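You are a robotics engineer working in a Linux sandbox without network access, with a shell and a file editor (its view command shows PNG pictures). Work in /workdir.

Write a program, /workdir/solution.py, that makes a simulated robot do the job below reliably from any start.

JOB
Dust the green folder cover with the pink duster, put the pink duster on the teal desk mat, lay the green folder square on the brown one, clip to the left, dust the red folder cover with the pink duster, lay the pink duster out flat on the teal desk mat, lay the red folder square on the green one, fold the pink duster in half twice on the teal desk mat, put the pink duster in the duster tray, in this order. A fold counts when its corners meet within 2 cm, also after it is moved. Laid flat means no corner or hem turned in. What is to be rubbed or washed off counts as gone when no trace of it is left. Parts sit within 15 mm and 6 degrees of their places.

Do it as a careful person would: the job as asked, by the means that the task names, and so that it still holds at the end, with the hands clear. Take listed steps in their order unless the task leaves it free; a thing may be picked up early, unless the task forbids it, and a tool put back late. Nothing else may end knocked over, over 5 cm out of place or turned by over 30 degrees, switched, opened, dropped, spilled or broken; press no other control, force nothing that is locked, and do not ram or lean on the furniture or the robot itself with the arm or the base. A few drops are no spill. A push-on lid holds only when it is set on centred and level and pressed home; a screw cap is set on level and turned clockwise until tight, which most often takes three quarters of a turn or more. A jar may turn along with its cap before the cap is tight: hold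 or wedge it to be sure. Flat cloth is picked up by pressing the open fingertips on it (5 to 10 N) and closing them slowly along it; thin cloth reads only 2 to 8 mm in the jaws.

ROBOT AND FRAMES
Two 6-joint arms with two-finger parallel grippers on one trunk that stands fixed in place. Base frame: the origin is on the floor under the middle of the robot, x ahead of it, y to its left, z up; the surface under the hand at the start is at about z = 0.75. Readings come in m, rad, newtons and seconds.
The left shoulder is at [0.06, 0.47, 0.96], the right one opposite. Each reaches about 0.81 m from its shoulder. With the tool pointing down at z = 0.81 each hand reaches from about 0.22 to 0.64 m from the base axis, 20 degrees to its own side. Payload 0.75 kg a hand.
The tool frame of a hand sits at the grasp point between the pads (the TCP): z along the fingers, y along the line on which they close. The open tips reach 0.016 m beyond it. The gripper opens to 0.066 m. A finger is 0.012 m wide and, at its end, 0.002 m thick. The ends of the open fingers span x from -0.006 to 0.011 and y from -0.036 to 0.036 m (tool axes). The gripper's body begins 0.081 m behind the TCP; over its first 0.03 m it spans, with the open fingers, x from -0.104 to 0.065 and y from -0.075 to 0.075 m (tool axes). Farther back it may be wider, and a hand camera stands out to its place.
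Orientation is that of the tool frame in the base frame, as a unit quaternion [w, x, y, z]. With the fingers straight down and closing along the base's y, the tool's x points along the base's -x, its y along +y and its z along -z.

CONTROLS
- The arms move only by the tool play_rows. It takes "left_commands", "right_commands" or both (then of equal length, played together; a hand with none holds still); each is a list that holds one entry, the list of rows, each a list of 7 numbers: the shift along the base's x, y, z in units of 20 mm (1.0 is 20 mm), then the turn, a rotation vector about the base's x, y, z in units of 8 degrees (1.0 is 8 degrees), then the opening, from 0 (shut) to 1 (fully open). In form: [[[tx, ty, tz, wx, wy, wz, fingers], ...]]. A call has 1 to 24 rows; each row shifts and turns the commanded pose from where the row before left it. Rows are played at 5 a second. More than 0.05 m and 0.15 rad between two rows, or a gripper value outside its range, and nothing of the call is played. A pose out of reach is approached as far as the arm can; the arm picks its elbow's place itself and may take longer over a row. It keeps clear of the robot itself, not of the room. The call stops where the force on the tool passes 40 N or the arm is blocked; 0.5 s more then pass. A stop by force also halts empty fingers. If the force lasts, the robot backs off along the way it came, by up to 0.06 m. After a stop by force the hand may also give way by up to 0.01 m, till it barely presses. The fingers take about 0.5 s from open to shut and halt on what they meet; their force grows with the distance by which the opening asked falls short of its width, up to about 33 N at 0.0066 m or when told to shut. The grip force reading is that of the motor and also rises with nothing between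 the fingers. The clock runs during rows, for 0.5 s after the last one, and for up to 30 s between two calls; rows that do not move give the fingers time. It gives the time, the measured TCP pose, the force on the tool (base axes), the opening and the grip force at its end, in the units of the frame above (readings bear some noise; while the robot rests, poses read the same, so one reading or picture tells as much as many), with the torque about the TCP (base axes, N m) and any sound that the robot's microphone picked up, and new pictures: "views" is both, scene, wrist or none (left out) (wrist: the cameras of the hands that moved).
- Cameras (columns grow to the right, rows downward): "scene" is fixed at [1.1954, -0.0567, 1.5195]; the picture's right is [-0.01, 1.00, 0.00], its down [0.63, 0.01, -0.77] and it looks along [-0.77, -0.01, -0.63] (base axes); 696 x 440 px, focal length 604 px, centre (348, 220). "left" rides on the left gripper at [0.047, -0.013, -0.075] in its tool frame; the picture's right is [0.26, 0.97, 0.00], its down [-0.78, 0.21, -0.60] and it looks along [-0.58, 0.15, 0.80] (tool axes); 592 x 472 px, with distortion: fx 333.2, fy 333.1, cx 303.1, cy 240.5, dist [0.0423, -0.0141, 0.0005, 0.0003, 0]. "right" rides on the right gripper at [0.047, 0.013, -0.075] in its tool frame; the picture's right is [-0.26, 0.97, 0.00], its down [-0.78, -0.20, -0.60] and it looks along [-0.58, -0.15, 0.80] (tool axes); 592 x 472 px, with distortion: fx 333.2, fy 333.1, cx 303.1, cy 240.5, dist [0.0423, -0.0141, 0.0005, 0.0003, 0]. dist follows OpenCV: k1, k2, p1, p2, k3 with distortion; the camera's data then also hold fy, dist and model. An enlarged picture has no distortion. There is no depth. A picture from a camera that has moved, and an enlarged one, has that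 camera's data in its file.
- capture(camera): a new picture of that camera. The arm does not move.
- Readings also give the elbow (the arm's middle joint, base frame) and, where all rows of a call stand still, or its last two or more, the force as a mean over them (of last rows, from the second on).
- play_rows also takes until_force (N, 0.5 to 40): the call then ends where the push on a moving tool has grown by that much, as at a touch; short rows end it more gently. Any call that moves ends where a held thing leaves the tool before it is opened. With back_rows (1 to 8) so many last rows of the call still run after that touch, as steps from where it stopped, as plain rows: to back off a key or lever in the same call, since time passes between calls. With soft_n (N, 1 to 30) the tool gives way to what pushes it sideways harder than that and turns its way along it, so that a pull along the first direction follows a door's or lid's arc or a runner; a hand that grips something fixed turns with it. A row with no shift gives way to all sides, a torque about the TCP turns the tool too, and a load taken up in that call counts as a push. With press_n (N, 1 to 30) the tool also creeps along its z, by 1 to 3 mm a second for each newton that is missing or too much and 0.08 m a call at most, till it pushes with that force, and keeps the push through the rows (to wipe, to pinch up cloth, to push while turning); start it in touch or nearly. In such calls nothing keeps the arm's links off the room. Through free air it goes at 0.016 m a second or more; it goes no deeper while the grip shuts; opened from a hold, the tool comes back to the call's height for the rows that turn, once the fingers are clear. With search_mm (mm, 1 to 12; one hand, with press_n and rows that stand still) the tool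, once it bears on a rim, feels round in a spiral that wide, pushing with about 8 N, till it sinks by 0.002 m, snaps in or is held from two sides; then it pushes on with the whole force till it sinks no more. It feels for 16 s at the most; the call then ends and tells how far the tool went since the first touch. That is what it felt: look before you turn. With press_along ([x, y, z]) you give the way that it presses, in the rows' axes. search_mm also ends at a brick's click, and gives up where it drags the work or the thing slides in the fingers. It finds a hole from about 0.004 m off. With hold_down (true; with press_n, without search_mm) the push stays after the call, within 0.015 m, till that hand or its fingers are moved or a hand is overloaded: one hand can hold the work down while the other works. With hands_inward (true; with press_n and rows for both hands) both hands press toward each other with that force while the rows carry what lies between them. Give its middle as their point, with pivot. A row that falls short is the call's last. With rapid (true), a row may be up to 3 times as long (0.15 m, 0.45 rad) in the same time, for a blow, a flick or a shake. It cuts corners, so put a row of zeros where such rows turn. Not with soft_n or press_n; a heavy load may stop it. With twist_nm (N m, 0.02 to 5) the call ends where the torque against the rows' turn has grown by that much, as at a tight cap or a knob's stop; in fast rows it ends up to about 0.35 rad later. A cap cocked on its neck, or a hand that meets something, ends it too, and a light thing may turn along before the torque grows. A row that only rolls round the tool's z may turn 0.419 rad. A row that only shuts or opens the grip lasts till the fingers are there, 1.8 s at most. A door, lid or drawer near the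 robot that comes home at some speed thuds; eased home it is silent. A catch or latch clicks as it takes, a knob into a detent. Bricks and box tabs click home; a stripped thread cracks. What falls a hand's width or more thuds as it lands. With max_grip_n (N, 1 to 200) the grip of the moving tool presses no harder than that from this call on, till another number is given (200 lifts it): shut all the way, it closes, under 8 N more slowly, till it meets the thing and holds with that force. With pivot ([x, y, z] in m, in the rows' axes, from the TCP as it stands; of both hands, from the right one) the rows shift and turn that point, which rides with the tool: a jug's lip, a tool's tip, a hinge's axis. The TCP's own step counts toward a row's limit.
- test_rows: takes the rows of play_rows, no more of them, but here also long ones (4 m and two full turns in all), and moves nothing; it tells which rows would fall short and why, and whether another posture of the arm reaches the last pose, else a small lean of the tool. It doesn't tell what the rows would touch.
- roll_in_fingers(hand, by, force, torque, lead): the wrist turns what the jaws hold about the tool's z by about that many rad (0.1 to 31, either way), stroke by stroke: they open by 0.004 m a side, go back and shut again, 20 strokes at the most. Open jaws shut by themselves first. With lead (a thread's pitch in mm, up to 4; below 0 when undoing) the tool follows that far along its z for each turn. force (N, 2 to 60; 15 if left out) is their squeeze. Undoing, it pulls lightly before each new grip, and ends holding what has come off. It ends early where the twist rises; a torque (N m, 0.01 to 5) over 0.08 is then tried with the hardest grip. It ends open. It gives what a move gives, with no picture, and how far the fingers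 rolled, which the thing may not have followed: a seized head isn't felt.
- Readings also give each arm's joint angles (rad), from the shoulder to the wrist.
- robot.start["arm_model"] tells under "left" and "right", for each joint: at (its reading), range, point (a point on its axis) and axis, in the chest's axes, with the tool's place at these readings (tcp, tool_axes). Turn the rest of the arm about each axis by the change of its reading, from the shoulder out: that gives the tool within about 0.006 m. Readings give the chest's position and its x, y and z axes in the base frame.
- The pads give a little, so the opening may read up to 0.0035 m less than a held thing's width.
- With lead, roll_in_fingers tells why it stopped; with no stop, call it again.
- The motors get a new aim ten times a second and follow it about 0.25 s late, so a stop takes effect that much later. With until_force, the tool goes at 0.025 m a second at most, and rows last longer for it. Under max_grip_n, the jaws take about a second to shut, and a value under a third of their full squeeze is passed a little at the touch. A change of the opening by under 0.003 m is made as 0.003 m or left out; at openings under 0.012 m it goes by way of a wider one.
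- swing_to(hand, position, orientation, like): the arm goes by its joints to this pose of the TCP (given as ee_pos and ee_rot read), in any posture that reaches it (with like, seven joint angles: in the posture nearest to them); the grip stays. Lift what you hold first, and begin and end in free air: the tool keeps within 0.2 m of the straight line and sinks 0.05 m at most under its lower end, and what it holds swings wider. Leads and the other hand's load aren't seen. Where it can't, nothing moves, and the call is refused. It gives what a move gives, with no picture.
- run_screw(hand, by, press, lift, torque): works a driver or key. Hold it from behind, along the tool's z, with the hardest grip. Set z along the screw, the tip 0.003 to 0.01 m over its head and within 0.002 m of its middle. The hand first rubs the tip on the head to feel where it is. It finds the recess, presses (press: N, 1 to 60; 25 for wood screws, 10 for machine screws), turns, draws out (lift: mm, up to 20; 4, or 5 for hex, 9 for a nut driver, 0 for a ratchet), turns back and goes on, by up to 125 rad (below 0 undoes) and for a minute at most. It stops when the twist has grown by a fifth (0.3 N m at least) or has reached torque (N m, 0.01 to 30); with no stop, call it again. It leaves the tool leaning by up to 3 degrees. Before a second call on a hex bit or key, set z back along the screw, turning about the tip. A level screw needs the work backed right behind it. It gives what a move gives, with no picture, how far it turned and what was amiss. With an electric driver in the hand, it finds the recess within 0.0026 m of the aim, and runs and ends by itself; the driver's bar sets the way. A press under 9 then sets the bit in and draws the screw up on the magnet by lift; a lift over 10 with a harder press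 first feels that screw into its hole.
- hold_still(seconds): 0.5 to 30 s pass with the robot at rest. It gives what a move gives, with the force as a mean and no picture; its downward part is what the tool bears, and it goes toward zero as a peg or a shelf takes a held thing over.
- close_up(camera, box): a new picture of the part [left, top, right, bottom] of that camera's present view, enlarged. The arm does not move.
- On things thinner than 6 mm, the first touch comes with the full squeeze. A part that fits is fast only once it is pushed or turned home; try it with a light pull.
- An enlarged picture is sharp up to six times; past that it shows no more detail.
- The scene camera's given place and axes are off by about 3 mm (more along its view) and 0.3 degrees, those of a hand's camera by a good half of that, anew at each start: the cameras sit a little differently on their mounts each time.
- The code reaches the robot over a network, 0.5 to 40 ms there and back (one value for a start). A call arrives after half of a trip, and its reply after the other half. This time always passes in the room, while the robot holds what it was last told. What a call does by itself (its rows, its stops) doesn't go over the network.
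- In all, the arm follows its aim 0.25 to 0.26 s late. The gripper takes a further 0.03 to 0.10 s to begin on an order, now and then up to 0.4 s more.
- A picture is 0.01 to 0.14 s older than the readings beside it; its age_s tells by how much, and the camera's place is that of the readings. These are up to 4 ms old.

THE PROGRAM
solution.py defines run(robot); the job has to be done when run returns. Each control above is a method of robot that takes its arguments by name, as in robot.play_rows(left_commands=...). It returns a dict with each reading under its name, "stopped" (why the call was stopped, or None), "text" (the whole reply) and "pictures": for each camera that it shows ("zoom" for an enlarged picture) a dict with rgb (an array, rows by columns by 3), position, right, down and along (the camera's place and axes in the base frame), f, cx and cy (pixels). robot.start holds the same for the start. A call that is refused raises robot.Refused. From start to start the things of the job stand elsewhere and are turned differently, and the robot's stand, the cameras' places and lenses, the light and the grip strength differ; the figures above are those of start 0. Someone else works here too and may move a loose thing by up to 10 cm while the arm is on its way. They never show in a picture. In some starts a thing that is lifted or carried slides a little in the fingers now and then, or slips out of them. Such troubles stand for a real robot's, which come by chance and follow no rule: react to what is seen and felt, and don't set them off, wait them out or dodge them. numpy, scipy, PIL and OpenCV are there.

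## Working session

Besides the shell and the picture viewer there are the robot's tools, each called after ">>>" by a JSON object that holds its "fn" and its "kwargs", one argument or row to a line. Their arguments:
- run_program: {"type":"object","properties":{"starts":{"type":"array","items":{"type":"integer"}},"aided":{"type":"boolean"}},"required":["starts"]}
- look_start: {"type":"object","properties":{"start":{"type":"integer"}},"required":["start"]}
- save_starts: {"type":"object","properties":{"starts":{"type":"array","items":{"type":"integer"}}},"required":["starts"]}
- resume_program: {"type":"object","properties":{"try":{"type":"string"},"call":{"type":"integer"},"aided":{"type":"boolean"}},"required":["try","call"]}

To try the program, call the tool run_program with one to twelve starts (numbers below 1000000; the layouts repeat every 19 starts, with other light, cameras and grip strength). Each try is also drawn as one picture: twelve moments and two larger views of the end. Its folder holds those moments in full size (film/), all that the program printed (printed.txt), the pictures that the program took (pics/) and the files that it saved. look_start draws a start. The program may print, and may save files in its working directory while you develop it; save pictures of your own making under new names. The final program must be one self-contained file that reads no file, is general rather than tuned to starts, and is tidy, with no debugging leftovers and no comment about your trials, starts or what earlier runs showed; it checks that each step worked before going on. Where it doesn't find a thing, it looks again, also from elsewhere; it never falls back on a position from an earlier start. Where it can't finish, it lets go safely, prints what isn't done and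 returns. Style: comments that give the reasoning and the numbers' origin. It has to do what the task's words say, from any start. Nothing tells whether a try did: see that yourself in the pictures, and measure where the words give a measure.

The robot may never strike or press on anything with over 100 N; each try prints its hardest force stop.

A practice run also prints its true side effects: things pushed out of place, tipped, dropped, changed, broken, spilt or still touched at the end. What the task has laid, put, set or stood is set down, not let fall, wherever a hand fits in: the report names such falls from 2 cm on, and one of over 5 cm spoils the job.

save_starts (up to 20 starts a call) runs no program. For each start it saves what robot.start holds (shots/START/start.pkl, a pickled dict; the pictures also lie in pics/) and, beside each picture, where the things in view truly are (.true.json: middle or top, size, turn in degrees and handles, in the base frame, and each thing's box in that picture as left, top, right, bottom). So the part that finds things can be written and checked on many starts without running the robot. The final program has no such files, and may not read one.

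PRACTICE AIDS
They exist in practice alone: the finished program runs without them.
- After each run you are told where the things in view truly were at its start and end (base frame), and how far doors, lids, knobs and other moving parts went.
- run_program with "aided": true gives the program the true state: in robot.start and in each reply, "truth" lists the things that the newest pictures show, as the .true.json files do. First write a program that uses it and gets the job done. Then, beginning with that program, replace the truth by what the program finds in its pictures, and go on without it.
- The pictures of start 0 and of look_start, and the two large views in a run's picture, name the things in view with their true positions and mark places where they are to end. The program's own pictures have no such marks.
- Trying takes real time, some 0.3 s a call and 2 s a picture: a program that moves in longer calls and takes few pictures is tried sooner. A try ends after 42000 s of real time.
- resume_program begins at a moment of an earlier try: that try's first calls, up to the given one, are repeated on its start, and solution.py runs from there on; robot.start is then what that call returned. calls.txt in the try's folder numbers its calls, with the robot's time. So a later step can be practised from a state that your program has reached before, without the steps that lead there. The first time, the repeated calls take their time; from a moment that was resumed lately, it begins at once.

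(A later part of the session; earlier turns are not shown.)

>>> {"fn": "run_program", "kwargs": {
  "starts": [4009,4011,4012,4015,4016,4017,4019,4020,4022,4023,4026,4027],
  "aided": true
}}

```text
start 4009: the program ran to its end; ended at 380 s after 334 calls; force stops 0; side effects: none; picture: runs/019_start4009/film.png
truly, at the start (base frame, m): pink duster middle [0.499, -0.087, 0.759], its own corners [[0.365, 0.058, 0.758], [0.364, -0.234, 0.757], [0.633, -0.233, 0.757], [0.633, 0.045, 0.757]], 99% lying open; green folder cover middle [0.439, 0.236, 0.812], turned to -0.0 degrees (shut 0.0, open 182.0); teal desk mat top [0.499, -0.087, 0.754], turned -90.0 degrees; green folder middle [0.444, 0.249, 0.806], turned -92.0 degrees; red folder cover middle [0.44, 0.264, 0.798], turned to -0.0 degrees (shut 0.0, open 182.0); red folder middle [0.446, 0.277, 0.792], turned -93.0 degrees; teal desk mat middle [0.499, -0.087, 0.752], turned -90.0 degrees
truly, at the end (base frame, m): pink duster middle [0.414, 0.277, 0.767], its own corners [[0.348, 0.2, 0.769], [0.353, 0.207, 0.762], [0.352, 0.212, 0.757], [0.346, 0.211, 0.776]], 27% lying open; green folder cover middle [0.47, -0.44, 0.791], turned to -0.0 degrees (shut 0.0, open 182.0); teal desk mat top [0.499, -0.088, 0.754], turned -90.0 degrees; green folder middle [0.475, -0.426, 0.785], turned -90.0 degrees; red folder cover middle [0.474, -0.441, 0.805], turned to -0.0 degrees (shut 0.0, open 182.0); red folder middle [0.478, -0.427, 0.799], turned -91.0 degrees; dust tray top [0.446, 0.255, 0.754], turned -94.0 degrees; duster tray middle [0.446, 0.255, 0.767], turned -94.0 degrees
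truly, parts that move: green folder cover turns from 0 (shut) to 182 (open) degrees: -0 at the start, -0 to 0.8 on the way, -0 at the end; red folder cover turns from 0 (shut) to 182 (open) degrees: -0 at the start, -0 to 1.1 on the way, -0 at the end; brown folder cover turns from 0 (shut) to 182 (open) degrees: -0 at the start, -0 to -0 on the way, -0 at the end; grey folder cover turns from 0 (shut) to 182 (open) degrees: -0 at the start, -0 to -0 on the way, -0 at the end; stationery drawer slides from 0 (shut) to 270 (open) mm: 0 at the start, 0 to 0 on the way, 0 at the end
Done.

start 4011: the program ran to its end; ended at 314 s after 266 calls; force stops 0; side effects: none; picture: runs/019_start4011/film.png
truly, at the start (base frame, m): pink duster middle [0.48, -0.085, 0.759], its own corners [[0.346, 0.06, 0.758], [0.345, -0.232, 0.757], [0.614, -0.231, 0.757], [0.614, 0.047, 0.757]], 98% lying open; green folder cover middle [0.458, 0.258, 0.812], turned to -0.0 degrees (shut 0.0, open 182.0); teal desk mat top [0.48, -0.085, 0.754], turned -90.0 degrees; green folder middle [0.463, 0.272, 0.806], turned -89.0 degrees; red folder cover middle [0.458, 0.286, 0.798], turned to -0.0 degrees (shut 0.0, open 182.0); red folder middle [0.463, 0.3, 0.792], turned -90.0 degrees; teal desk mat middle [0.48, -0.085, 0.752], turned -90.0 degrees; duster tray middle [0.463, 0.284, 0.767], turned -90.0 degrees; stationery drawer middle [0.414, 0.0, 0.637], slid to 0.0 (shut 0.0, open 0.27)
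truly, at the end (base frame, m): pink duster middle [0.411, 0.301, 0.767], its own corners [[0.342, 0.225, 0.769], [0.348, 0.232, 0.762], [0.352, 0.235, 0.757], [0.345, 0.236, 0.777]], 27% lying open; green folder cover middle [0.478, -0.436, 0.791], turned to -0.0 degrees (shut 0.0, open 182.0); teal desk mat top [0.48, -0.085, 0.754], turned -90.0 degrees; green folder middle [0.483, -0.422, 0.785], turned -90.0 degrees; red folder cover middle [0.481, -0.433, 0.805], turned to -0.0 degrees (shut 0.0, open 182.0); red folder middle [0.486, -0.419, 0.799], turned -92.0 degrees; dust tray top [0.462, 0.287, 0.754], turned -92.0 degrees; duster tray middle [0.462, 0.287, 0.767], turned -92.0 degrees; teal desk mat middle [0.48, -0.085, 0.752], turned -90.0 degrees
truly, parts that move: green folder cover turns from 0 (shut) to 182 (open) degrees: -0 at the start, -0 to -0 on the way, -0 at the end; red folder cover turns from 0 (shut) to 182 (open) degrees: -0 at the start, -0 to -0 on the way, -0 at the end; stationery drawer slides from 0 (shut) to 270 (open) mm: 0 at the start, 0 to 0 on the way, 0 at the end; brown folder cover turns from 0 (shut) to 182 (open) degrees: -0 at the start, -0 to -0 on the way, -0 at the end; grey folder cover turns from 0 (shut) to 182 (open) degrees: -0 at the start, -0 to -0 on the way, -0 at the end
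Done.

start 4012: the program ran to its end; ended at 336 s after 288 calls; force stops 0; side effects: none; picture: runs/019_start4012/film.png
truly, at the start (base frame, m): pink duster middle [0.441, -0.138, 0.759], its own corners [[0.302, 0.002, 0.758], [0.312, -0.29, 0.757], [0.581, -0.279, 0.757], [0.57, -0.001, 0.757]], 98% lying open; green folder cover middle [0.432, 0.202, 0.812], turned to -0.0 degrees (shut 0.0, open 182.0); teal desk mat top [0.441, -0.138, 0.754], turned -88.0 degrees; green folder middle [0.436, 0.216, 0.806], turned -85.0 degrees; red folder cover middle [0.431, 0.23, 0.798], turned to -0.0 degrees (shut 0.0, open 182.0); red folder middle [0.434, 0.244, 0.792], turned -86.0 degrees; teal desk mat middle [0.441, -0.138, 0.752], turned -88.0 degrees; duster tray middle [0.435, 0.229, 0.767], turned -86.0 degrees; index card middle [0.66, 0.27, 0.751], turned -87.0 degrees
truly, at the end (base frame, m): pink duster middle [0.406, 0.246, 0.767], its own corners [[0.347, 0.161, 0.766], [0.352, 0.173, 0.762], [0.349, 0.179, 0.757], [0.346, 0.176, 0.775]], 27% lying open; green folder cover middle [0.424, -0.495, 0.791], turned to -0.0 degrees (shut 0.0, open 182.0); teal desk mat top [0.441, -0.138, 0.754], turned -88.0 degrees; green folder middle [0.428, -0.482, 0.785], turned -90.0 degrees; red folder cover middle [0.421, -0.497, 0.805], turned to -0.0 degrees (shut 0.0, open 182.0); red folder middle [0.426, -0.484, 0.799], turned -90.0 degrees; dust tray top [0.436, 0.23, 0.754], turned -88.0 degrees; duster tray middle [0.436, 0.23, 0.767], turned -88.0 degrees; teal desk mat middle [0.441, -0.138, 0.752], turned -88.0 degrees; brown folder middle [0.43, -0.475, 0.771], turned -89.0 degrees
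truly, parts that move: green folder cover turns from 0 (shut) to 182 (open) degrees: -0 at the start, -0 to 1.3 on the way, -0 at the end; red folder cover turns from 0 (shut) to 182 (open) degrees: -0 at the start, -0 to 1.5 on the way, -0 at the end; brown folder cover turns from 0 (shut) to 182 (open) degrees: -0 at the start, -0 to -0 on the way, -0 at the end; grey folder cover turns from 0 (shut) to 182 (open) degrees: -0 at the start, -0 to -0 on the way, -0 at the end; stationery drawer slides from 0 (shut) to 270 (open) mm: 0 at the start, 0 to 0 on the way, 0 at the end
Done.

start 4015: the program ran to its end; ended at 305 s after 253 calls; force stops 0; side effects: none; picture: runs/019_start4015/film.png
truly, at the start (base frame, m): pink duster middle [0.458, -0.195, 0.759], its own corners [[0.322, -0.052, 0.758], [0.325, -0.343, 0.757], [0.594, -0.338, 0.757], [0.59, -0.06, 0.757]], 99% lying open; green folder cover middle [0.406, 0.157, 0.812], turned to -0.0 degrees (shut 0.0, open 182.0); teal desk mat top [0.458, -0.195, 0.754], turned -89.0 degrees; green folder middle [0.411, 0.17, 0.806], turned -91.0 degrees; red folder cover middle [0.408, 0.185, 0.798], turned to -0.0 degrees (shut 0.0, open 182.0); red folder middle [0.413, 0.198, 0.792], turned -92.0 degrees; duster tray middle [0.412, 0.183, 0.767], turned -92.0 degrees; teal desk mat middle [0.458, -0.195, 0.752], turned -89.0 degrees; index card middle [0.66, 0.22, 0.751], turned -87.0 degrees
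truly, at the end (base frame, m): pink duster middle [0.376, 0.203, 0.767], its own corners [[0.304, 0.132, 0.768], [0.31, 0.138, 0.762], [0.311, 0.143, 0.757], [0.308, 0.143, 0.776]], 27% lying open; teal desk mat top [0.458, -0.195, 0.754], turned -89.0 degrees; green folder middle [0.434, -0.528, 0.785], turned -89.0 degrees; red folder cover middle [0.433, -0.542, 0.805], turned to -0.0 degrees (shut 0.0, open 182.0); red folder middle [0.438, -0.528, 0.799], turned -89.0 degrees; dust tray top [0.411, 0.184, 0.754], turned -94.0 degrees; duster tray middle [0.411, 0.184, 0.767], turned -94.0 degrees; teal desk mat middle [0.458, -0.195, 0.752], turned -89.0 degrees
truly, parts that move: green folder cover turns from 0 (shut) to 182 (open) degrees: -0 at the start, -0 to 0.6 on the way, -0 at the end; red folder cover turns from 0 (shut) to 182 (open) degrees: -0 at the start, -0 to 1.2 on the way, -0 at the end; brown folder cover turns from 0 (shut) to 182 (open) degrees: -0 at the start, -0 to -0 on the way, -0 at the end; grey folder cover turns from 0 (shut) to 182 (open) degrees: -0 at the start, -0 to -0 on the way, -0 at the end; yellow folder cover turns from 0 (shut) to 182 (open) degrees: -0 at the start, -0 to -0 on the way, -0 at the end
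Done.

start 4016: the program ran to its end; ended at 345 s after 296 calls; force stops 0; side effects: none; picture: runs/019_start4016/film.png
truly, at the start (base frame, m): pink duster middle [0.48, -0.085, 0.759], its own corners [[0.346, 0.06, 0.758], [0.345, -0.232, 0.757], [0.614, -0.23, 0.757], [0.614, 0.048, 0.757]], 98% lying open; green folder cover middle [0.454, 0.238, 0.812], turned to -0.0 degrees (shut 0.0, open 182.0); teal desk mat top [0.48, -0.085, 0.754], turned -90.0 degrees; green folder middle [0.458, 0.252, 0.806], turned -89.0 degrees; red folder cover middle [0.454, 0.266, 0.798], turned to -0.0 degrees (shut 0.0, open 182.0); red folder middle [0.458, 0.28, 0.792], turned -90.0 degrees; duster tray middle [0.458, 0.264, 0.767], turned -90.0 degrees; teal desk mat middle [0.48, -0.085, 0.752], turned -90.0 degrees; stationery drawer middle [0.414, 0.0, 0.637], slid to 0.0 (shut 0.0, open 0.27); index card middle [0.71, 0.32, 0.751], turned -87.0 degrees
truly, at the end (base frame, m): pink duster middle [0.419, 0.291, 0.766], its own corners [[0.341, 0.223, 0.759], [0.363, 0.223, 0.759], [0.361, 0.237, 0.757], [0.345, 0.228, 0.77]], 28% lying open; green folder cover middle [0.475, -0.439, 0.791], turned to -0.0 degrees (shut 0.0, open 182.0); teal desk mat top [0.48, -0.086, 0.754], turned -90.0 degrees; green folder middle [0.48, -0.426, 0.785], turned -90.0 degrees; red folder cover middle [0.474, -0.44, 0.805], turned to -0.0 degrees (shut 0.0, open 182.0); red folder middle [0.479, -0.427, 0.799], turned -90.0 degrees; dust tray top [0.459, 0.266, 0.754], turned -91.0 degrees; duster tray middle [0.459, 0.266, 0.767], turned -91.0 degrees
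truly, parts that move: green folder cover turns from 0 (shut) to 182 (open) degrees: -0 at the start, -0 to -0 on the way, -0 at the end; red folder cover turns from 0 (shut) to 182 (open) degrees: -0 at the start, -0 to -0 on the way, -0 at the end; stationery drawer slides from 0 (shut) to 270 (open) mm: 0 at the start, 0 to 0 on the way, 0 at the end; brown folder cover turns from 0 (shut) to 182 (open) degrees: -0 at the start, -0 to -0 on the way, -0 at the end; grey folder cover turns from 0 (shut) to 182 (open) degrees: -0 at the start, -0 to -0 on the way, -0 at the end
Done.

start 4017: the program ran to its end; ended at 330 s after 275 calls; force stops 0; side effects: none; picture: runs/019_start4017/film.png
truly, at the start (base frame, m): pink duster middle [0.497, -0.086, 0.759], its own corners [[0.362, 0.058, 0.758], [0.364, -0.234, 0.757], [0.633, -0.23, 0.757], [0.63, 0.048, 0.757]], 98% lying open; green folder cover middle [0.435, 0.213, 0.812], turned to -0.0 degrees (shut 0.0, open 182.0); teal desk mat top [0.497, -0.086, 0.754], turned -90.0 degrees; green folder middle [0.439, 0.227, 0.806], turned -86.0 degrees; red folder cover middle [0.434, 0.241, 0.798], turned to -0.0 degrees (shut 0.0, open 182.0); red folder middle [0.438, 0.255, 0.792], turned -87.0 degrees; teal desk mat middle [0.497, -0.086, 0.752], turned -90.0 degrees; stationery drawer middle [0.414, 0.0, 0.637], slid to 0.0 (shut 0.0, open 0.27)
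truly, at the end (base frame, m): pink duster middle [0.408, 0.25, 0.767], its own corners [[0.35, 0.166, 0.768], [0.358, 0.173, 0.761], [0.353, 0.178, 0.758], [0.346, 0.178, 0.775]], 27% lying open; green folder cover middle [0.472, -0.441, 0.791], turned to -0.0 degrees (shut 0.0, open 182.0); teal desk mat top [0.497, -0.086, 0.754], turned -89.0 degrees; green folder middle [0.476, -0.427, 0.785], turned -89.0 degrees; red folder cover middle [0.472, -0.444, 0.805], turned to -0.0 degrees (shut 0.0, open 182.0); red folder middle [0.476, -0.431, 0.799], turned -88.0 degrees; dust tray top [0.439, 0.236, 0.754], turned -88.0 degrees; duster tray middle [0.439, 0.236, 0.767], turned -88.0 degrees
truly, parts that move: green folder cover turns from 0 (shut) to 182 (open) degrees: -0 at the start, -0 to 1.1 on the way, -0 at the end; red folder cover turns from 0 (shut) to 182 (open) degrees: -0 at the start, -0 to 1.3 on the way, -0 at the end; stationery drawer slides from 0 (shut) to 270 (open) mm: 0 at the start, 0 to 0 on the way, 0 at the end; brown folder cover turns from 0 (shut) to 182 (open) degrees: -0 at the start, -0 to -0 on the way, -0 at the end; grey folder cover turns from 0 (shut) to 182 (open) degrees: -0 at the start, -0 to -0 on the way, -0 at the end
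Done.

start 4019: the program ran to its end; ended at 348 s after 295 calls; force stops 0; side effects: none; picture: runs/019_start4019/film.png
truly, at the start (base frame, m): pink duster middle [0.444, -0.244, 0.759], its own corners [[0.304, -0.104, 0.758], [0.316, -0.396, 0.757], [0.585, -0.383, 0.757], [0.572, -0.105, 0.757]], 99% lying open; green folder cover middle [0.381, 0.088, 0.812], turned to -0.0 degrees (shut 0.0, open 182.0); teal desk mat top [0.444, -0.243, 0.754], turned -88.0 degrees; green folder middle [0.385, 0.102, 0.806], turned -89.0 degrees; red folder cover middle [0.381, 0.116, 0.798], turned to -0.0 degrees (shut 0.0, open 182.0); red folder middle [0.385, 0.13, 0.792], turned -90.0 degrees; dust tray top [0.385, 0.114, 0.754], turned -90.0 degrees; duster tray middle [0.385, 0.114, 0.767], turned -90.0 degrees; teal desk mat middle [0.444, -0.243, 0.752], turned -88.0 degrees; index card middle [0.66, 0.17, 0.751], turned -87.0 degrees
truly, at the end (base frame, m): pink duster middle [0.348, 0.137, 0.767], its own corners [[0.27, 0.076, 0.763], [0.286, 0.073, 0.761], [0.287, 0.081, 0.757], [0.273, 0.074, 0.773]], 28% lying open; teal desk mat top [0.444, -0.244, 0.754], turned -87.0 degrees; green folder middle [0.431, -0.576, 0.785], turned -88.0 degrees; red folder cover middle [0.43, -0.59, 0.805], turned to -0.0 degrees (shut 0.0, open 182.0); red folder middle [0.434, -0.577, 0.799], turned -87.0 degrees; dust tray top [0.386, 0.116, 0.754], turned -93.0 degrees; duster tray middle [0.386, 0.116, 0.767], turned -93.0 degrees; teal desk mat middle [0.444, -0.244, 0.752], turned -87.0 degrees; stationery drawer middle [0.364, -0.15, 0.637], slid to 0.0 (shut 0.0, open 0.27)
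truly, parts that move: green folder cover turns from 0 (shut) to 182 (open) degrees: -0 at the start, -0 to 1.7 on the way, -0 at the end; red folder cover turns from 0 (shut) to 182 (open) degrees: -0 at the start, -0 to 1.8 on the way, -0 at the end; brown folder cover turns from 0 (shut) to 182 (open) degrees: -0 at the start, -0 to -0 on the way, -0 at the end; grey folder cover turns from 0 (shut) to 182 (open) degrees: -0 at the start, -0 to -0 on the way, -0 at the end; stationery drawer slides from 0 (shut) to 270 (open) mm: 0 at the start, 0 to 0 on the way, 0 at the end; black-spined folder cover turns from 0 (shut) to 182 (open) degrees: -0 at the start, -0 to -0 on the way, -0 at the end
Done.

start 4020: the program ran to its end; ended at 342 s after 299 calls; force stops 4, the hardest at 40 N; side effects: none; picture: runs/019_start4020/film.png
truly, at the start (base frame, m): pink duster middle [0.48, -0.085, 0.759], its own corners [[0.346, 0.06, 0.758], [0.345, -0.232, 0.757], [0.614, -0.23, 0.757], [0.614, 0.048, 0.757]], 98% lying open; green folder cover middle [0.499, 0.243, 0.812], turned to -0.0 degrees (shut 0.0, open 182.0); teal desk mat top [0.48, -0.085, 0.754], turned -90.0 degrees; green folder middle [0.504, 0.257, 0.806], turned -90.0 degrees; red folder cover middle [0.499, 0.272, 0.798], turned to -0.0 degrees (shut 0.0, open 182.0); red folder middle [0.504, 0.285, 0.792], turned -91.0 degrees; teal desk mat middle [0.48, -0.085, 0.752], turned -90.0 degrees; duster tray middle [0.504, 0.269, 0.767], turned -91.0 degrees
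truly, at the end (base frame, m): pink duster middle [0.476, -0.102, 0.759], its own corners [[0.336, -0.012, 0.758], [0.347, -0.251, 0.757], [0.616, -0.239, 0.757], [0.594, 0.057, 0.757]], 94% lying open; green folder cover middle [0.476, -0.44, 0.791], turned to -0.0 degrees (shut 0.0, open 182.0); teal desk mat top [0.476, -0.099, 0.754], turned -88.0 degrees; green folder middle [0.48, -0.427, 0.785], turned -86.0 degrees; red folder cover middle [0.476, -0.442, 0.805], turned to -0.0 degrees (shut 0.0, open 182.0); red folder middle [0.48, -0.428, 0.799], turned -85.0 degrees; dust tray top [0.501, 0.271, 0.754], turned -97.0 degrees; teal desk mat middle [0.476, -0.099, 0.752], turned -88.0 degrees; duster tray middle [0.501, 0.271, 0.767], turned -97.0 degrees
truly, parts that move: green folder cover turns from 0 (shut) to 182 (open) degrees: -0 at the start, -0 to -0 on the way, -0 at the end; red folder cover turns from 0 (shut) to 182 (open) degrees: -0 at the start, -0 to 0.7 on the way, -0 at the end; brown folder cover turns from 0 (shut) to 182 (open) degrees: -0 at the start, -0 to -0 on the way, -0 at the end; grey folder cover turns from 0 (shut) to 182 (open) degrees: -0 at the start, -0 to -0 on the way, -0 at the end; stationery drawer slides from 0 (shut) to 270 (open) mm: 0 at the start, 0 to 0 on the way, 0 at the end
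Could not fold the duster twice: stopped in row 3 (left hand): the force on the tool passed its limit at 40 N (the readings are from after the stop) (hand on the other arm); the commanded pose is now the measured one
Could not fold the duster twice: stopped in row 3 (left hand): the force on the tool passed its limit at 40 N (the readings are from after the stop) (hand on the other arm); the commanded pose is now the measured one
Could not fold the duster twice: stopped in row 5 (left hand): the force on the tool passed its limit at 40 N (the readings are from after the stop) (hand on the other arm); the commanded pose is now the measured one
Could not fold the duster twice: stopped in row 2 (left hand): the force on the tool passed its limit at 40 N (the readings are from after the stop) (hand on the other arm); the commanded pose is now the measured one
Not done: fold the duster twice; put the duster in the tray.

start 4022: the program ran to its end; ended at 521 s after 397 calls; force stops 3, the hardest at 40 N; side effects: none; picture: runs/019_start4022/film.png
truly, at the start (base frame, m): pink duster middle [0.555, -0.09, 0.759], its own corners [[0.417, 0.052, 0.758], [0.425, -0.24, 0.757], [0.694, -0.231, 0.757], [0.685, 0.047, 0.757]], 98% lying open; green folder cover middle [0.494, 0.242, 0.812], turned to -0.0 degrees (shut 0.0, open 182.0); teal desk mat top [0.556, -0.089, 0.754], turned -88.0 degrees; green folder middle [0.499, 0.256, 0.806], turned -90.0 degrees; red folder cover middle [0.494, 0.27, 0.798], turned to -0.0 degrees (shut 0.0, open 182.0); red folder middle [0.499, 0.284, 0.792], turned -91.0 degrees; teal desk mat middle [0.556, -0.089, 0.752], turned -88.0 degrees; duster tray middle [0.499, 0.268, 0.767], turned -91.0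 degrees; stationery drawer middle [0.464, 0.0, 0.637], slid to 0.0 (shut 0.0, open 0.27)
truly, at the end (base frame, m): pink duster middle [0.428, 0.068, 0.774], its own corners [[0.407, 0.13, 0.753], [0.429, 0.12, 0.753], [0.461, 0.145, 0.753], [0.381, 0.143, 0.753]], 25% lying open; green folder cover middle [0.527, -0.445, 0.791], turned to -0.0 degrees (shut 0.0, open 182.0); teal desk mat top [0.556, -0.089, 0.754], turned -88.0 degrees; green folder middle [0.531, -0.431, 0.785], turned -90.0 degrees; red folder cover middle [0.519, 0.341, 0.798], turned to -0.0 degrees (shut 0.0, open 182.0); red folder middle [0.525, 0.354, 0.792], turned -96.0 degrees; duster tray middle [0.512, 0.317, 0.767], turned -95.0 degrees
truly, parts that move: green folder cover turns from 0 (shut) to 182 (open) degrees: -0 at the start, -0 to 0.7 on the way, -0 at the end; red folder cover turns from 0 (shut) to 182 (open) degrees: -0 at the start, -0 to -0 on the way, -0 at the end; stationery drawer slides from 0 (shut) to 270 (open) mm: 0 at the start, 0 to 0 on the way, 0 at the end; brown folder cover turns from 0 (shut) to 182 (open) degrees: -0 at the start, -0 to -0 on the way, -0 at the end; grey folder cover turns from 0 (shut) to 182 (open) degrees: -0 at the start, -0 to -0 on the way, -0 at the end; cleaning drawer slides from 0 (shut) to 270 (open) mm: 0 at the start, 0 to 0 on the way, 0 at the end; black-spined folder cover turns from 0 (shut) to 182 (open) degrees: -0 at the start, -0 to -0 on the way, -0 at the end
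soft stopped in row 4 (right hand): the force on the tool passed its limit at 40 N (the readings are from after the stop); the commanded pose is now the measured one
soft stopped in row 3 (right hand): the force on the tool passed its limit at 40 N (the readings are from after the stop); the commanded pose is now the measured one
Could not put the duster in the tray: the tray was not found
Could not put the duster in the tray: the tray was not found
Could not put the duster in the tray: the tray was not found
Could not put the duster in the tray: stopped in row 5 (left hand): the force on the tool passed its limit at 40 N (the readings are from after the stop); the commanded pose is now the measured one
Not done: put the duster in the tray.

start 4023: the program ran to its end; ended at 1379 s after 1061 calls; force stops 2, the hardest at 58 N; side effects: none; picture: runs/019_start4023/film.png
truly, at the start (base frame, m): pink duster middle [0.43, -0.185, 0.759], its own corners [[0.296, -0.04, 0.758], [0.295, -0.332, 0.757], [0.564, -0.331, 0.757], [0.564, -0.053, 0.757]], 98% lying open; green folder cover middle [0.397, 0.154, 0.812], turned to -0.0 degrees (shut 0.0, open 182.0); teal desk mat top [0.43, -0.185, 0.754], turned -90.0 degrees; green folder middle [0.402, 0.167, 0.806], turned -90.0 degrees; red folder cover middle [0.398, 0.182, 0.798], turned to -0.0 degrees (shut 0.0, open 182.0); red folder middle [0.402, 0.195, 0.792], turned -91.0 degrees; teal desk mat middle [0.43, -0.185, 0.752], turned -90.0 degrees; duster tray middle [0.402, 0.18, 0.767], turned -91.0 degrees; stationery drawer middle [0.364, -0.1, 0.637], slid to 0.0 (shut 0.0, open 0.27)
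truly, at the end (base frame, m): pink duster middle [0.429, -0.188, 0.757], its own corners [[0.303, -0.052, 0.756], [0.29, -0.336, 0.759], [0.548, -0.336, 0.757], [0.567, -0.045, 0.756]], 96% lying open; green folder cover middle [0.412, -0.139, 0.772], turned to -0.0 degrees (shut 0.0, open 182.0); teal desk mat top [0.43, -0.185, 0.754], turned -90.0 degrees; green folder middle [0.416, -0.126, 0.766], turned -89.0 degrees; red folder cover middle [0.423, -0.098, 0.786], turned to -0.0 degrees (shut 0.0, open 182.0); red folder middle [0.427, -0.085, 0.78], turned -88.0 degrees; dust tray top [0.404, 0.167, 0.754], turned -91.0 degrees; duster tray middle [0.404, 0.167, 0.767], turned -91.0 degrees; teal desk mat middle [0.43, -0.185, 0.752], turned -90.0 degrees
truly, parts that move: green folder cover turns from 0 (shut) to 182 (open) degrees: -0 at the start, -0 to -0 on the way, -0 at the end; red folder cover turns from 0 (shut) to 182 (open) degrees: -0 at the start, -0 to -0 on the way, -0 at the end; stationery drawer slides from 0 (shut) to 270 (open) mm: 0 at the start, 0 to 0 on the way, 0 at the end; brown folder cover turns from 0 (shut) to 182 (open) degrees: -0 at the start, -0 to -0 on the way, -0 at the end; grey folder cover turns from 0 (shut) to 182 (open) degrees: -0 at the start, -0 to -0 on the way, -0 at the end
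soft what was held slipped out of the fingers
soft the green folder is not in the jaws
soft what was held slipped out of the fingers
soft the red folder does not lie square
Could not fold the duster twice: stopped in row 2 (right hand): the force on the tool passed its limit at 40 N (the readings are from after the stop) (hand on the other arm); the commanded pose is now the measured one
Could not fold the duster twice: stopped in row 14 (left hand): the force on the tool passed its limit at 58 N (the readings are from after the stop); the commanded pose is now the measured one
Could not fold the duster twice: the duster's corners could not be picked up
Could not fold the duster twice: the duster's corners could not be picked up
Not done: fold the duster twice; put the duster in the tray.

start 4026: the program ran to its end; ended at 487 s after 395 calls; force stops 0; side effects: none; picture: runs/019_start4026/film.png
truly, at the start (base frame, m): pink duster middle [0.502, -0.092, 0.759], its own corners [[0.37, 0.055, 0.758], [0.365, -0.236, 0.757], [0.634, -0.239, 0.757], [0.638, 0.039, 0.757]], 98% lying open; green folder cover middle [0.486, 0.248, 0.812], turned to -0.0 degrees (shut 0.0, open 182.0); teal desk mat top [0.502, -0.092, 0.754], turned -91.0 degrees; green folder middle [0.491, 0.262, 0.806], turned -90.0 degrees; red folder cover middle [0.487, 0.277, 0.798], turned to -0.0 degrees (shut 0.0, open 182.0); red folder middle [0.492, 0.29, 0.792], turned -91.0 degrees; duster tray middle [0.491, 0.274, 0.767], turned -91.0 degrees; teal desk mat middle [0.502, -0.092, 0.752], turned -91.0 degrees; stationery drawer middle [0.414, 0.0, 0.637], slid to 0.0 (shut 0.0, open 0.27); index card middle [0.71, 0.32, 0.751], turned -87.0 degrees
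truly, at the end (base frame, m): pink duster middle [0.432, 0.28, 0.767], its own corners [[0.358, 0.207, 0.763], [0.375, 0.21, 0.76], [0.369, 0.218, 0.757], [0.363, 0.221, 0.773]], 28% lying open; green folder cover middle [0.472, -0.44, 0.791], turned to -0.0 degrees (shut 0.0, open 182.0); teal desk mat top [0.502, -0.093, 0.754], turned -91.0 degrees; green folder middle [0.476, -0.427, 0.785], turned -88.0 degrees; red folder cover middle [0.467, -0.442, 0.805], turned to -0.0 degrees (shut 0.0, open 182.0); red folder middle [0.471, -0.428, 0.799], turned -88.0 degrees; dust tray top [0.49, 0.277, 0.754], turned -94.0 degrees; duster tray middle [0.49, 0.277, 0.767], turned -94.0 degrees
truly, parts that move: green folder cover turns from 0 (shut) to 182 (open) degrees: -0 at the start, -0 to 1.1 on the way, -0 at the end; red folder cover turns from 0 (shut) to 182 (open) degrees: -0 at the start, -0 to 1.5 on the way, -0 at the end; stationery drawer slides from 0 (shut) to 270 (open) mm: 0 at the start, 0 to 0 on the way, 0 at the end; brown folder cover turns from 0 (shut) to 182 (open) degrees: -0 at the start, -0 to -0 on the way, -0 at the end; grey folder cover turns from 0 (shut) to 182 (open) degrees: -0 at the start, -0 to -0 on the way, -0 at the end; cleaning drawer slides from 0 (shut) to 270 (open) mm: 0 at the start, 0 to 0 on the way, 0 at the end; black-spined folder cover turns from 0 (shut) to 182 (open) degrees: -0 at the start, -0 to -0 on the way, -0 at the end
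Done.

start 4027: the program ran to its end; ended at 361 s after 312 calls; force stops 0; side effects: none; picture: runs/019_start4027/film.png
truly, at the start (base frame, m): pink duster middle [0.511, -0.088, 0.759], its own corners [[0.374, 0.055, 0.758], [0.379, -0.237, 0.757], [0.648, -0.231, 0.757], [0.642, 0.047, 0.757]], 100% lying open; green folder cover middle [0.455, 0.257, 0.812], turned to -0.0 degrees (shut 0.0, open 182.0); teal desk mat top [0.511, -0.087, 0.754], turned -89.0 degrees; green folder middle [0.459, 0.271, 0.806], turned -87.0 degrees; red folder cover middle [0.454, 0.285, 0.798], turned to -0.0 degrees (shut 0.0, open 182.0); red folder middle [0.458, 0.299, 0.792], turned -88.0 degrees; duster tray middle [0.459, 0.283, 0.767], turned -88.0 degrees; teal desk mat middle [0.511, -0.087, 0.752], turned -89.0 degrees; index card middle [0.71, 0.32, 0.751], turned -87.0 degrees
truly, at the end (base frame, m): pink duster middle [0.432, 0.308, 0.767], its own corners [[0.387, 0.222, 0.769], [0.391, 0.225, 0.761], [0.387, 0.235, 0.757], [0.384, 0.228, 0.776]], 27% lying open; green folder cover middle [0.474, -0.436, 0.791], turned to -0.0 degrees (shut 0.0, open 182.0); teal desk mat top [0.511, -0.087, 0.754], turned -89.0 degrees; green folder middle [0.479, -0.422, 0.785], turned -91.0 degrees; red folder cover middle [0.479, -0.436, 0.805], turned to -0.0 degrees (shut 0.0, open 182.0); red folder middle [0.484, -0.423, 0.799], turned -92.0 degrees; dust tray top [0.459, 0.287, 0.754], turned -90.0 degrees; duster tray middle [0.459, 0.287, 0.767], turned -90.0 degrees; brown folder middle [0.48, -0.425, 0.771], turned -89.0 degrees
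truly, parts that move: green folder cover turns from 0 (shut) to 182 (open) degrees: -0 at the start, -0 to -0 on the way, -0 at the end; red folder cover turns from 0 (shut) to 182 (open) degrees: -0 at the start, -0 to -0 on the way, -0 at the end; brown folder cover turns from 0 (shut) to 182 (open) degrees: -0 at the start, -0 to -0 on the way, -0 at the end; grey folder cover turns from 0 (shut) to 182 (open) degrees: -0 at the start, -0 to -0 on the way, -0 at the end; stationery drawer slides from 0 (shut) to 270 (open) mm: 0 at the start, 0 to 0 on the way, 0 at the end
Done.
```

```bash
cd /workdir; python dev/foldsum.py 019 inspect,end '# nudge|# hem2|# err target'
```

```text
4009 0 (0.07 0.03 0.01) yaw 18
     # hem2 11.3 0.94
     # hem2 2.3 0.97
     # err target [3 -4] [2 1]
  inspect  c1  -1  -6 c0  -3 -12 c3  -7  -2 gap 12 z 6 12 18  c2  -2   5
  end      c1   1  -5 c0  -4 -12 c3  -6  -1 gap 13 z 5 12 19 
4011 2 (0.09 0.03 0.014) yaw 17
     # hem2 17.8 0.53
     # hem2 -6.7 0.97
     # err target [9 -11] [7 -4]
  inspect  c1   2  -8 c0   7 -16 c3  14  -8 gap 17 z 4 9 22  c2  -6  13
     # nudge [-17 9]
  inspect  c1 -11  -1 c0 -14  -8 c3 -12   2 gap 16 z 4 9 20  c2  -9  15
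     # nudge [9 -1]
  inspect  c1  -9  -2 c0 -12  -9 c3 -10   0 gap 15 z 5 10 21  c2  -8  15
  end      c1  -4  -3 c0 -10 -10 c3  -7   1 gap 14 z 5 12 20 
4012 3 (0.07 0.03 0.01) yaw 11
     # hem2 12.8 0.91
     # hem2 1.8 0.93
     # err target [-3 -5] [-1 2]
  inspect  c1  -3  -6 c0  -3 -20 c3   1 -11 gap 20 z 5 8 19  c2   4   4
     # nudge [-4 12]
  inspect  c1  -3  -5 c0  -8 -16 c3  -5  -4 gap 18 z 5 9 18  c2   4   4
     # nudge [2 5]
  inspect  c1  -3  -5 c0  -9 -16 c3  -8  -4 gap 19 z 5 9 18  c2   4   5
  end      c1   3  -6 c0  -2 -18 c3  -3  -3 gap 18 z 5 9 18 
4015 6 (0.07 0.03 0.01) yaw 1
     # hem2 10.8 0.95
     # hem2 -0.7 0.94
     # err target [1 -10] [2 -5]
  inspect  c1   0  -6 c0   2 -18 c3   6 -11 gap 18 z 5 10 22  c2  -2  10
     # nudge [-9 12]
  inspect  c1  -2  -4 c0  -3 -14 c3   0  -7 gap 14 z 5 10 20  c2  -2  10
     # nudge [-3 8]
  inspect  c1  -3  -5 c0  -8 -13 c3  -6  -5 gap 15 z 5 10 20  c2  -2  11
  end      c1  -1  -5 c0  -7 -11 c3  -3   0 gap 13 z 5 11 19 
4016 7 (0.09 0.03 0.014) yaw 18
     # hem2 8.3 0.92
     # hem2 0.8 0.96
     # err target [3 -10] [4 -3]
  inspect  c1  -4  -7 c0 -13 -17 c3  -5 -12 gap 21 z 4 7 17  c2   1  11
     # nudge [2 13]
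  inspect  c1  -2  -8 c0 -20 -14 c3 -19  -9 gap 25 z 5 2 12  c2   1  11
     # nudge [16 10]
  inspect  c1   1  -7 c0 -19 -15 c3 -13 -11 gap 24 z 5 1 14  c2   7  12
  end      c1   2 -14 c0 -20 -14 c3 -16  -9 gap 24 z 2 2 13 
4017 8 (0.07 0.03 0.01) yaw 19
     # hem2 12.3 0.93
     # hem2 -0.2 0.95
     # err target [3 -7] [0 -2]
  inspect  c1   2  -6 c0   4 -15 c3   5  -4 gap 16 z 5 12 20  c2  -2   8
     # nudge [-8 5]
  inspect  c1   0  -6 c0  -8 -13 c3 -13   3 gap 17 z 5 11 16  c2  -2   8
     # nudge [10 -2]
  inspect  c1   3  -6 c0  -3 -14 c3  -7  -1 gap 14 z 4 11 17  c2  -2   7
  end      c1   5  -5 c0  -3 -12 c3  -7   0 gap 13 z 3 10 17 
4019 10 (0.09 0.03 0.014) yaw 3
     # hem2 12.8 0.91
     # hem2 0.3 0.95
     # err target [0 -14] [0 -2]
  inspect  c1   0 -12 c0  -9 -21 c3  -4 -23 gap 23 z 1 10 18  c2   1  14
     # nudge [1 24]
  inspect  c1   4 -11 c0  -8 -13 c3   1 -12 gap 15 z 2 9 19  c2   1  15
     # nudge [-4 13]
  inspect  c1   3 -10 c0 -11  -8 c3  -6  -9 gap 15 z 2 7 17  c2   1  15
  end      c1  -1  -8 c0 -17  -5 c3 -14  -7 gap 18 z 4 6 16 
4020 11 (0.09 0.03 0.014) yaw 0
     <run_path>.Blocked: stopped in row 3 (left h
     <run_path>.Blocked: stopped in row 3 (left h
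     <run_path>.Blocked: stopped in row 5 (left h
     <run_path>.Blocked: stopped in row 2 (left h
4022 13 (0.09 0.03 0.014) yaw 18
     # hem2 13.8 0.92
     # hem2 -2.2 0.92
     # err target [5 -5] [1 -1]
  inspect  c1   2  -6 c0   3 -18 c3  10 -11 gap 18 z 4 7 18  c2  -3   7
     # nudge [-13 12]
  inspect  c1   1  -6 c0  -5 -16 c3  -5  -5 gap 17 z 4 10 18  c2  -5   8
     # nudge [2 6]
  inspect  c1   2  -6 c0  -6 -16 c3  -7  -5 gap 17 z 4 9 18  c2  -5   8
     <run_path>.Failed: the tray was not found
     <run_path>.Failed: the tray was not found
     <run_path>.Failed: the tray was not found
     <run_path>.Blocked: stopped in row 5 (left h
4023 14 (0.07 0.03 0.01) yaw 0
     <run_path>.Blocked: stopped in row 2 (right 
     <run_path>.Blocked: stopped in row 14 (left 
     <run_path>.Failed: the duster's corners coul
     <run_path>.Failed: the duster's corners coul
4026 17 (0.09 0.03 0.014) yaw 18
     # hem2 1.8 0.94
     # hem2 -2.7 0.87
     # err target [6 -9] [3 -2]
  inspect  c1   0  -9 c0 -12 -17 c3  -8 -11 gap 21 z 4 9 16  c2  -3  10
     # nudge [5 12]
  inspect  c1   1  -9 c0 -16 -17 c3 -10 -11 gap 23 z 4 8 15  c2  -3  11
     # nudge [7 12]
  inspect  c1   3  -9 c0 -15 -17 c3  -8 -11 gap 23 z 3 6 15  c2   3  12
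  end      c1   6  -8 c0 -11 -11 c3  -6   3 gap 17 z 3 6 16 
4027 18 (0.07 0.03 0.01) yaw 19
     # hem2 8.8 0.93
     # hem2 -0.7 0.94
     # err target [4 -11] [5 0]
  inspect  c1  -4 -10 c0   2 -11 c3   6  -6 gap 12 z 4 11 17  c2   0  12
     # nudge [-9 7]
  inspect  c1  -7  -8 c0  -3  -9 c3  -2  -3 gap 11 z 4 11 17  c2  -1  12
  end      c1   4 -10 c0   0 -13 c3  -3  -7 gap 13 z 4 12 19 
```

```bash
cd /workdir; grep -n 'pick:\|carry_over\|## raised\|## tab\|Slipped\|Failed:\|## find\|## slid' runs/019_start4023/trace.txt | cut -c1-200 | head -48
```

```text
5:### find the desk mat
6:## find from_scene teal [431 -180 754] -0.3 1.0
15:## find from_scene brown [430 -518 778] 0.5 0.95
16:## find from_scene green [404 172 813] -0.2 0.95
32:## slid green[405 132 806]0/0 red f[402 195 792]-1/0 tray[402 180 767]-1/0
35:## find from_scene green [408 137 813] 0.1 0.95
36:## find from_scene brown [430 -518 778] 0.5 0.95
37:pick:1424 t=31.8 r [381 -33 859] e=[-2 -1 7] ln=56 F=[1 1 4] w=60.0 g=0  
39:pick:1427 t=33.0 r [387 -6 822] e=[-3 -7 0] ln=55 F=[-5 -6 5] w=60.0 g=0 q4=1.7 
40:pick:1428 t=34.3 r [393 32 806] e=[-4 -7 -1] ln=55 F=[-6 -7 3] w=60.0 g=0 q4=1.7 
41:pick:1429 t=35.3 r [398 49 795] e=[-3 -8 -2] ln=55 F=[-5 -7 5] w=60.0 g=0  
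42:## tab green[405 132 806]0/0 red f[402 195 792]-1/0 tray[402 180 767]-1/0
43:pick:1436 t=38.9 r [394 63 864] e=[-5 -7 -24] ln=68 F=[2 2 -7] w=14.3 g=13 q4=2.0 
44:## raised green[405 146 841]0/18 red f[403 195 792]-1/0 tray[402 180 767]-1/0
45:pick:1442 t=40.0 r [393 55 920] e=[-6 0 -23] ln=69 F=[8 10 -9] w=15.4 g=16 q4=1.8 
46:carry_over:1446 t=42.7 r [404 -173 942] e=[0 0 0] ln=71 F=[1 1 2] w=0.0 g=14  stopped in row 8 (right hand): the held thing left the tool; the commanded pose is now the
55:    self.carry_over(self.beside_stack())
57:  File "solution.py" line 1446 in carry_over
61:    raise Slipped("what was held slipped out of the fingers")
62:<run_path>.Slipped: what was held slipped out of the fingers
68:## find from_scene green [445 -126 813] -1.4 0.97
69:## find from_scene brown [430 -518 778] 0.5 0.96
70:pick:1424 t=55.7 r [416 -294 858] e=[1 1 6] ln=56 F=[1 0 4] w=59.8 g=0  
72:pick:1427 t=56.9 r [417 -267 825] e=[-3 -2 2] ln=55 F=[-6 -2 4] w=59.8 g=0  
73:pick:1428 t=58.2 r [428 -231 806] e=[-3 -3 1] ln=55 F=[-6 -2 4] w=59.8 g=0  
74:pick:1429 t=59.1 r [431 -215 795] e=[-3 -3 1] ln=55 F=[-6 -3 4] w=59.8 g=0  
75:## tab green[411 -123 766]-1/0
76:pick:1436 t=63.0 r [432 -197 878] e=[-2 1 -7] ln=70 F=[5 2 -6] w=0.0 g=16  
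77:## raised green[411 -123 766]-1/0
90:<run_path>.Failed: the green folder is not in the jaws
97:## find from_scene red [405 201 799] -1.1 0.96
116:## slid red f[405 144 792]-1/0 tray[405 169 767]-1/0
120:## find from_scene red [407 150 799] -0.7 0.95
121:## find from_scene green [429 -126 792] 1.1 0.95
122:pick:1424 t=104.9 r [382 -19 840] e=[2 0 2] ln=55 F=[1 2 3] w=59.8 g=0 q4=1.7 
124:pick:1427 t=106.1 r [383 6 809] e=[0 -7 -4] ln=55 F=[-4 -7 5] w=59.8 g=0 q4=1.8 
125:pick:1428 t=107.4 r [393 45 792] e=[1 -7 -5] ln=55 F=[-6 -8 4] w=59.8 g=0 q4=1.8 
126:pick:1429 t=108.3 r [395 63 784] e=[2 -6 -2] ln=56 F=[-6 -8 6] w=59.3 g=0 q4=1.8 
127:## tab red f[405 145 792]-1/0 tray[405 169 767]-1/0
128:pick:1436 t=111.8 r [392 76 849] e=[-1 -5 -25] ln=68 F=[4 5 -7] w=14.4 g=20 q4=2.0 
129:## raised red f[404 158 827]0/17 tray[405 169 767]-1/0
130:pick:1442 t=113.0 r [390 66 901] e=[-3 0 -28] ln=68 F=[8 10 -10] w=14.9 g=20 q4=1.8 
131:carry_over:1446 t=115.8 r [417 -189 939] e=[0 0 0] ln=70 F=[1 0 0] w=0.0 g=16  stopped in row 9 (right hand): the held thing left the tool; the commanded pose is now the
140:    self.carry_over(self.beside_stack())
142:  File "solution.py" line 1446 in carry_over
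146:    raise Slipped("what was held slipped out of the fingers")
147:<run_path>.Slipped: what was held slipped out of the fingers
153:## find from_scene red [433 -74 799] 2.1 0.95
```

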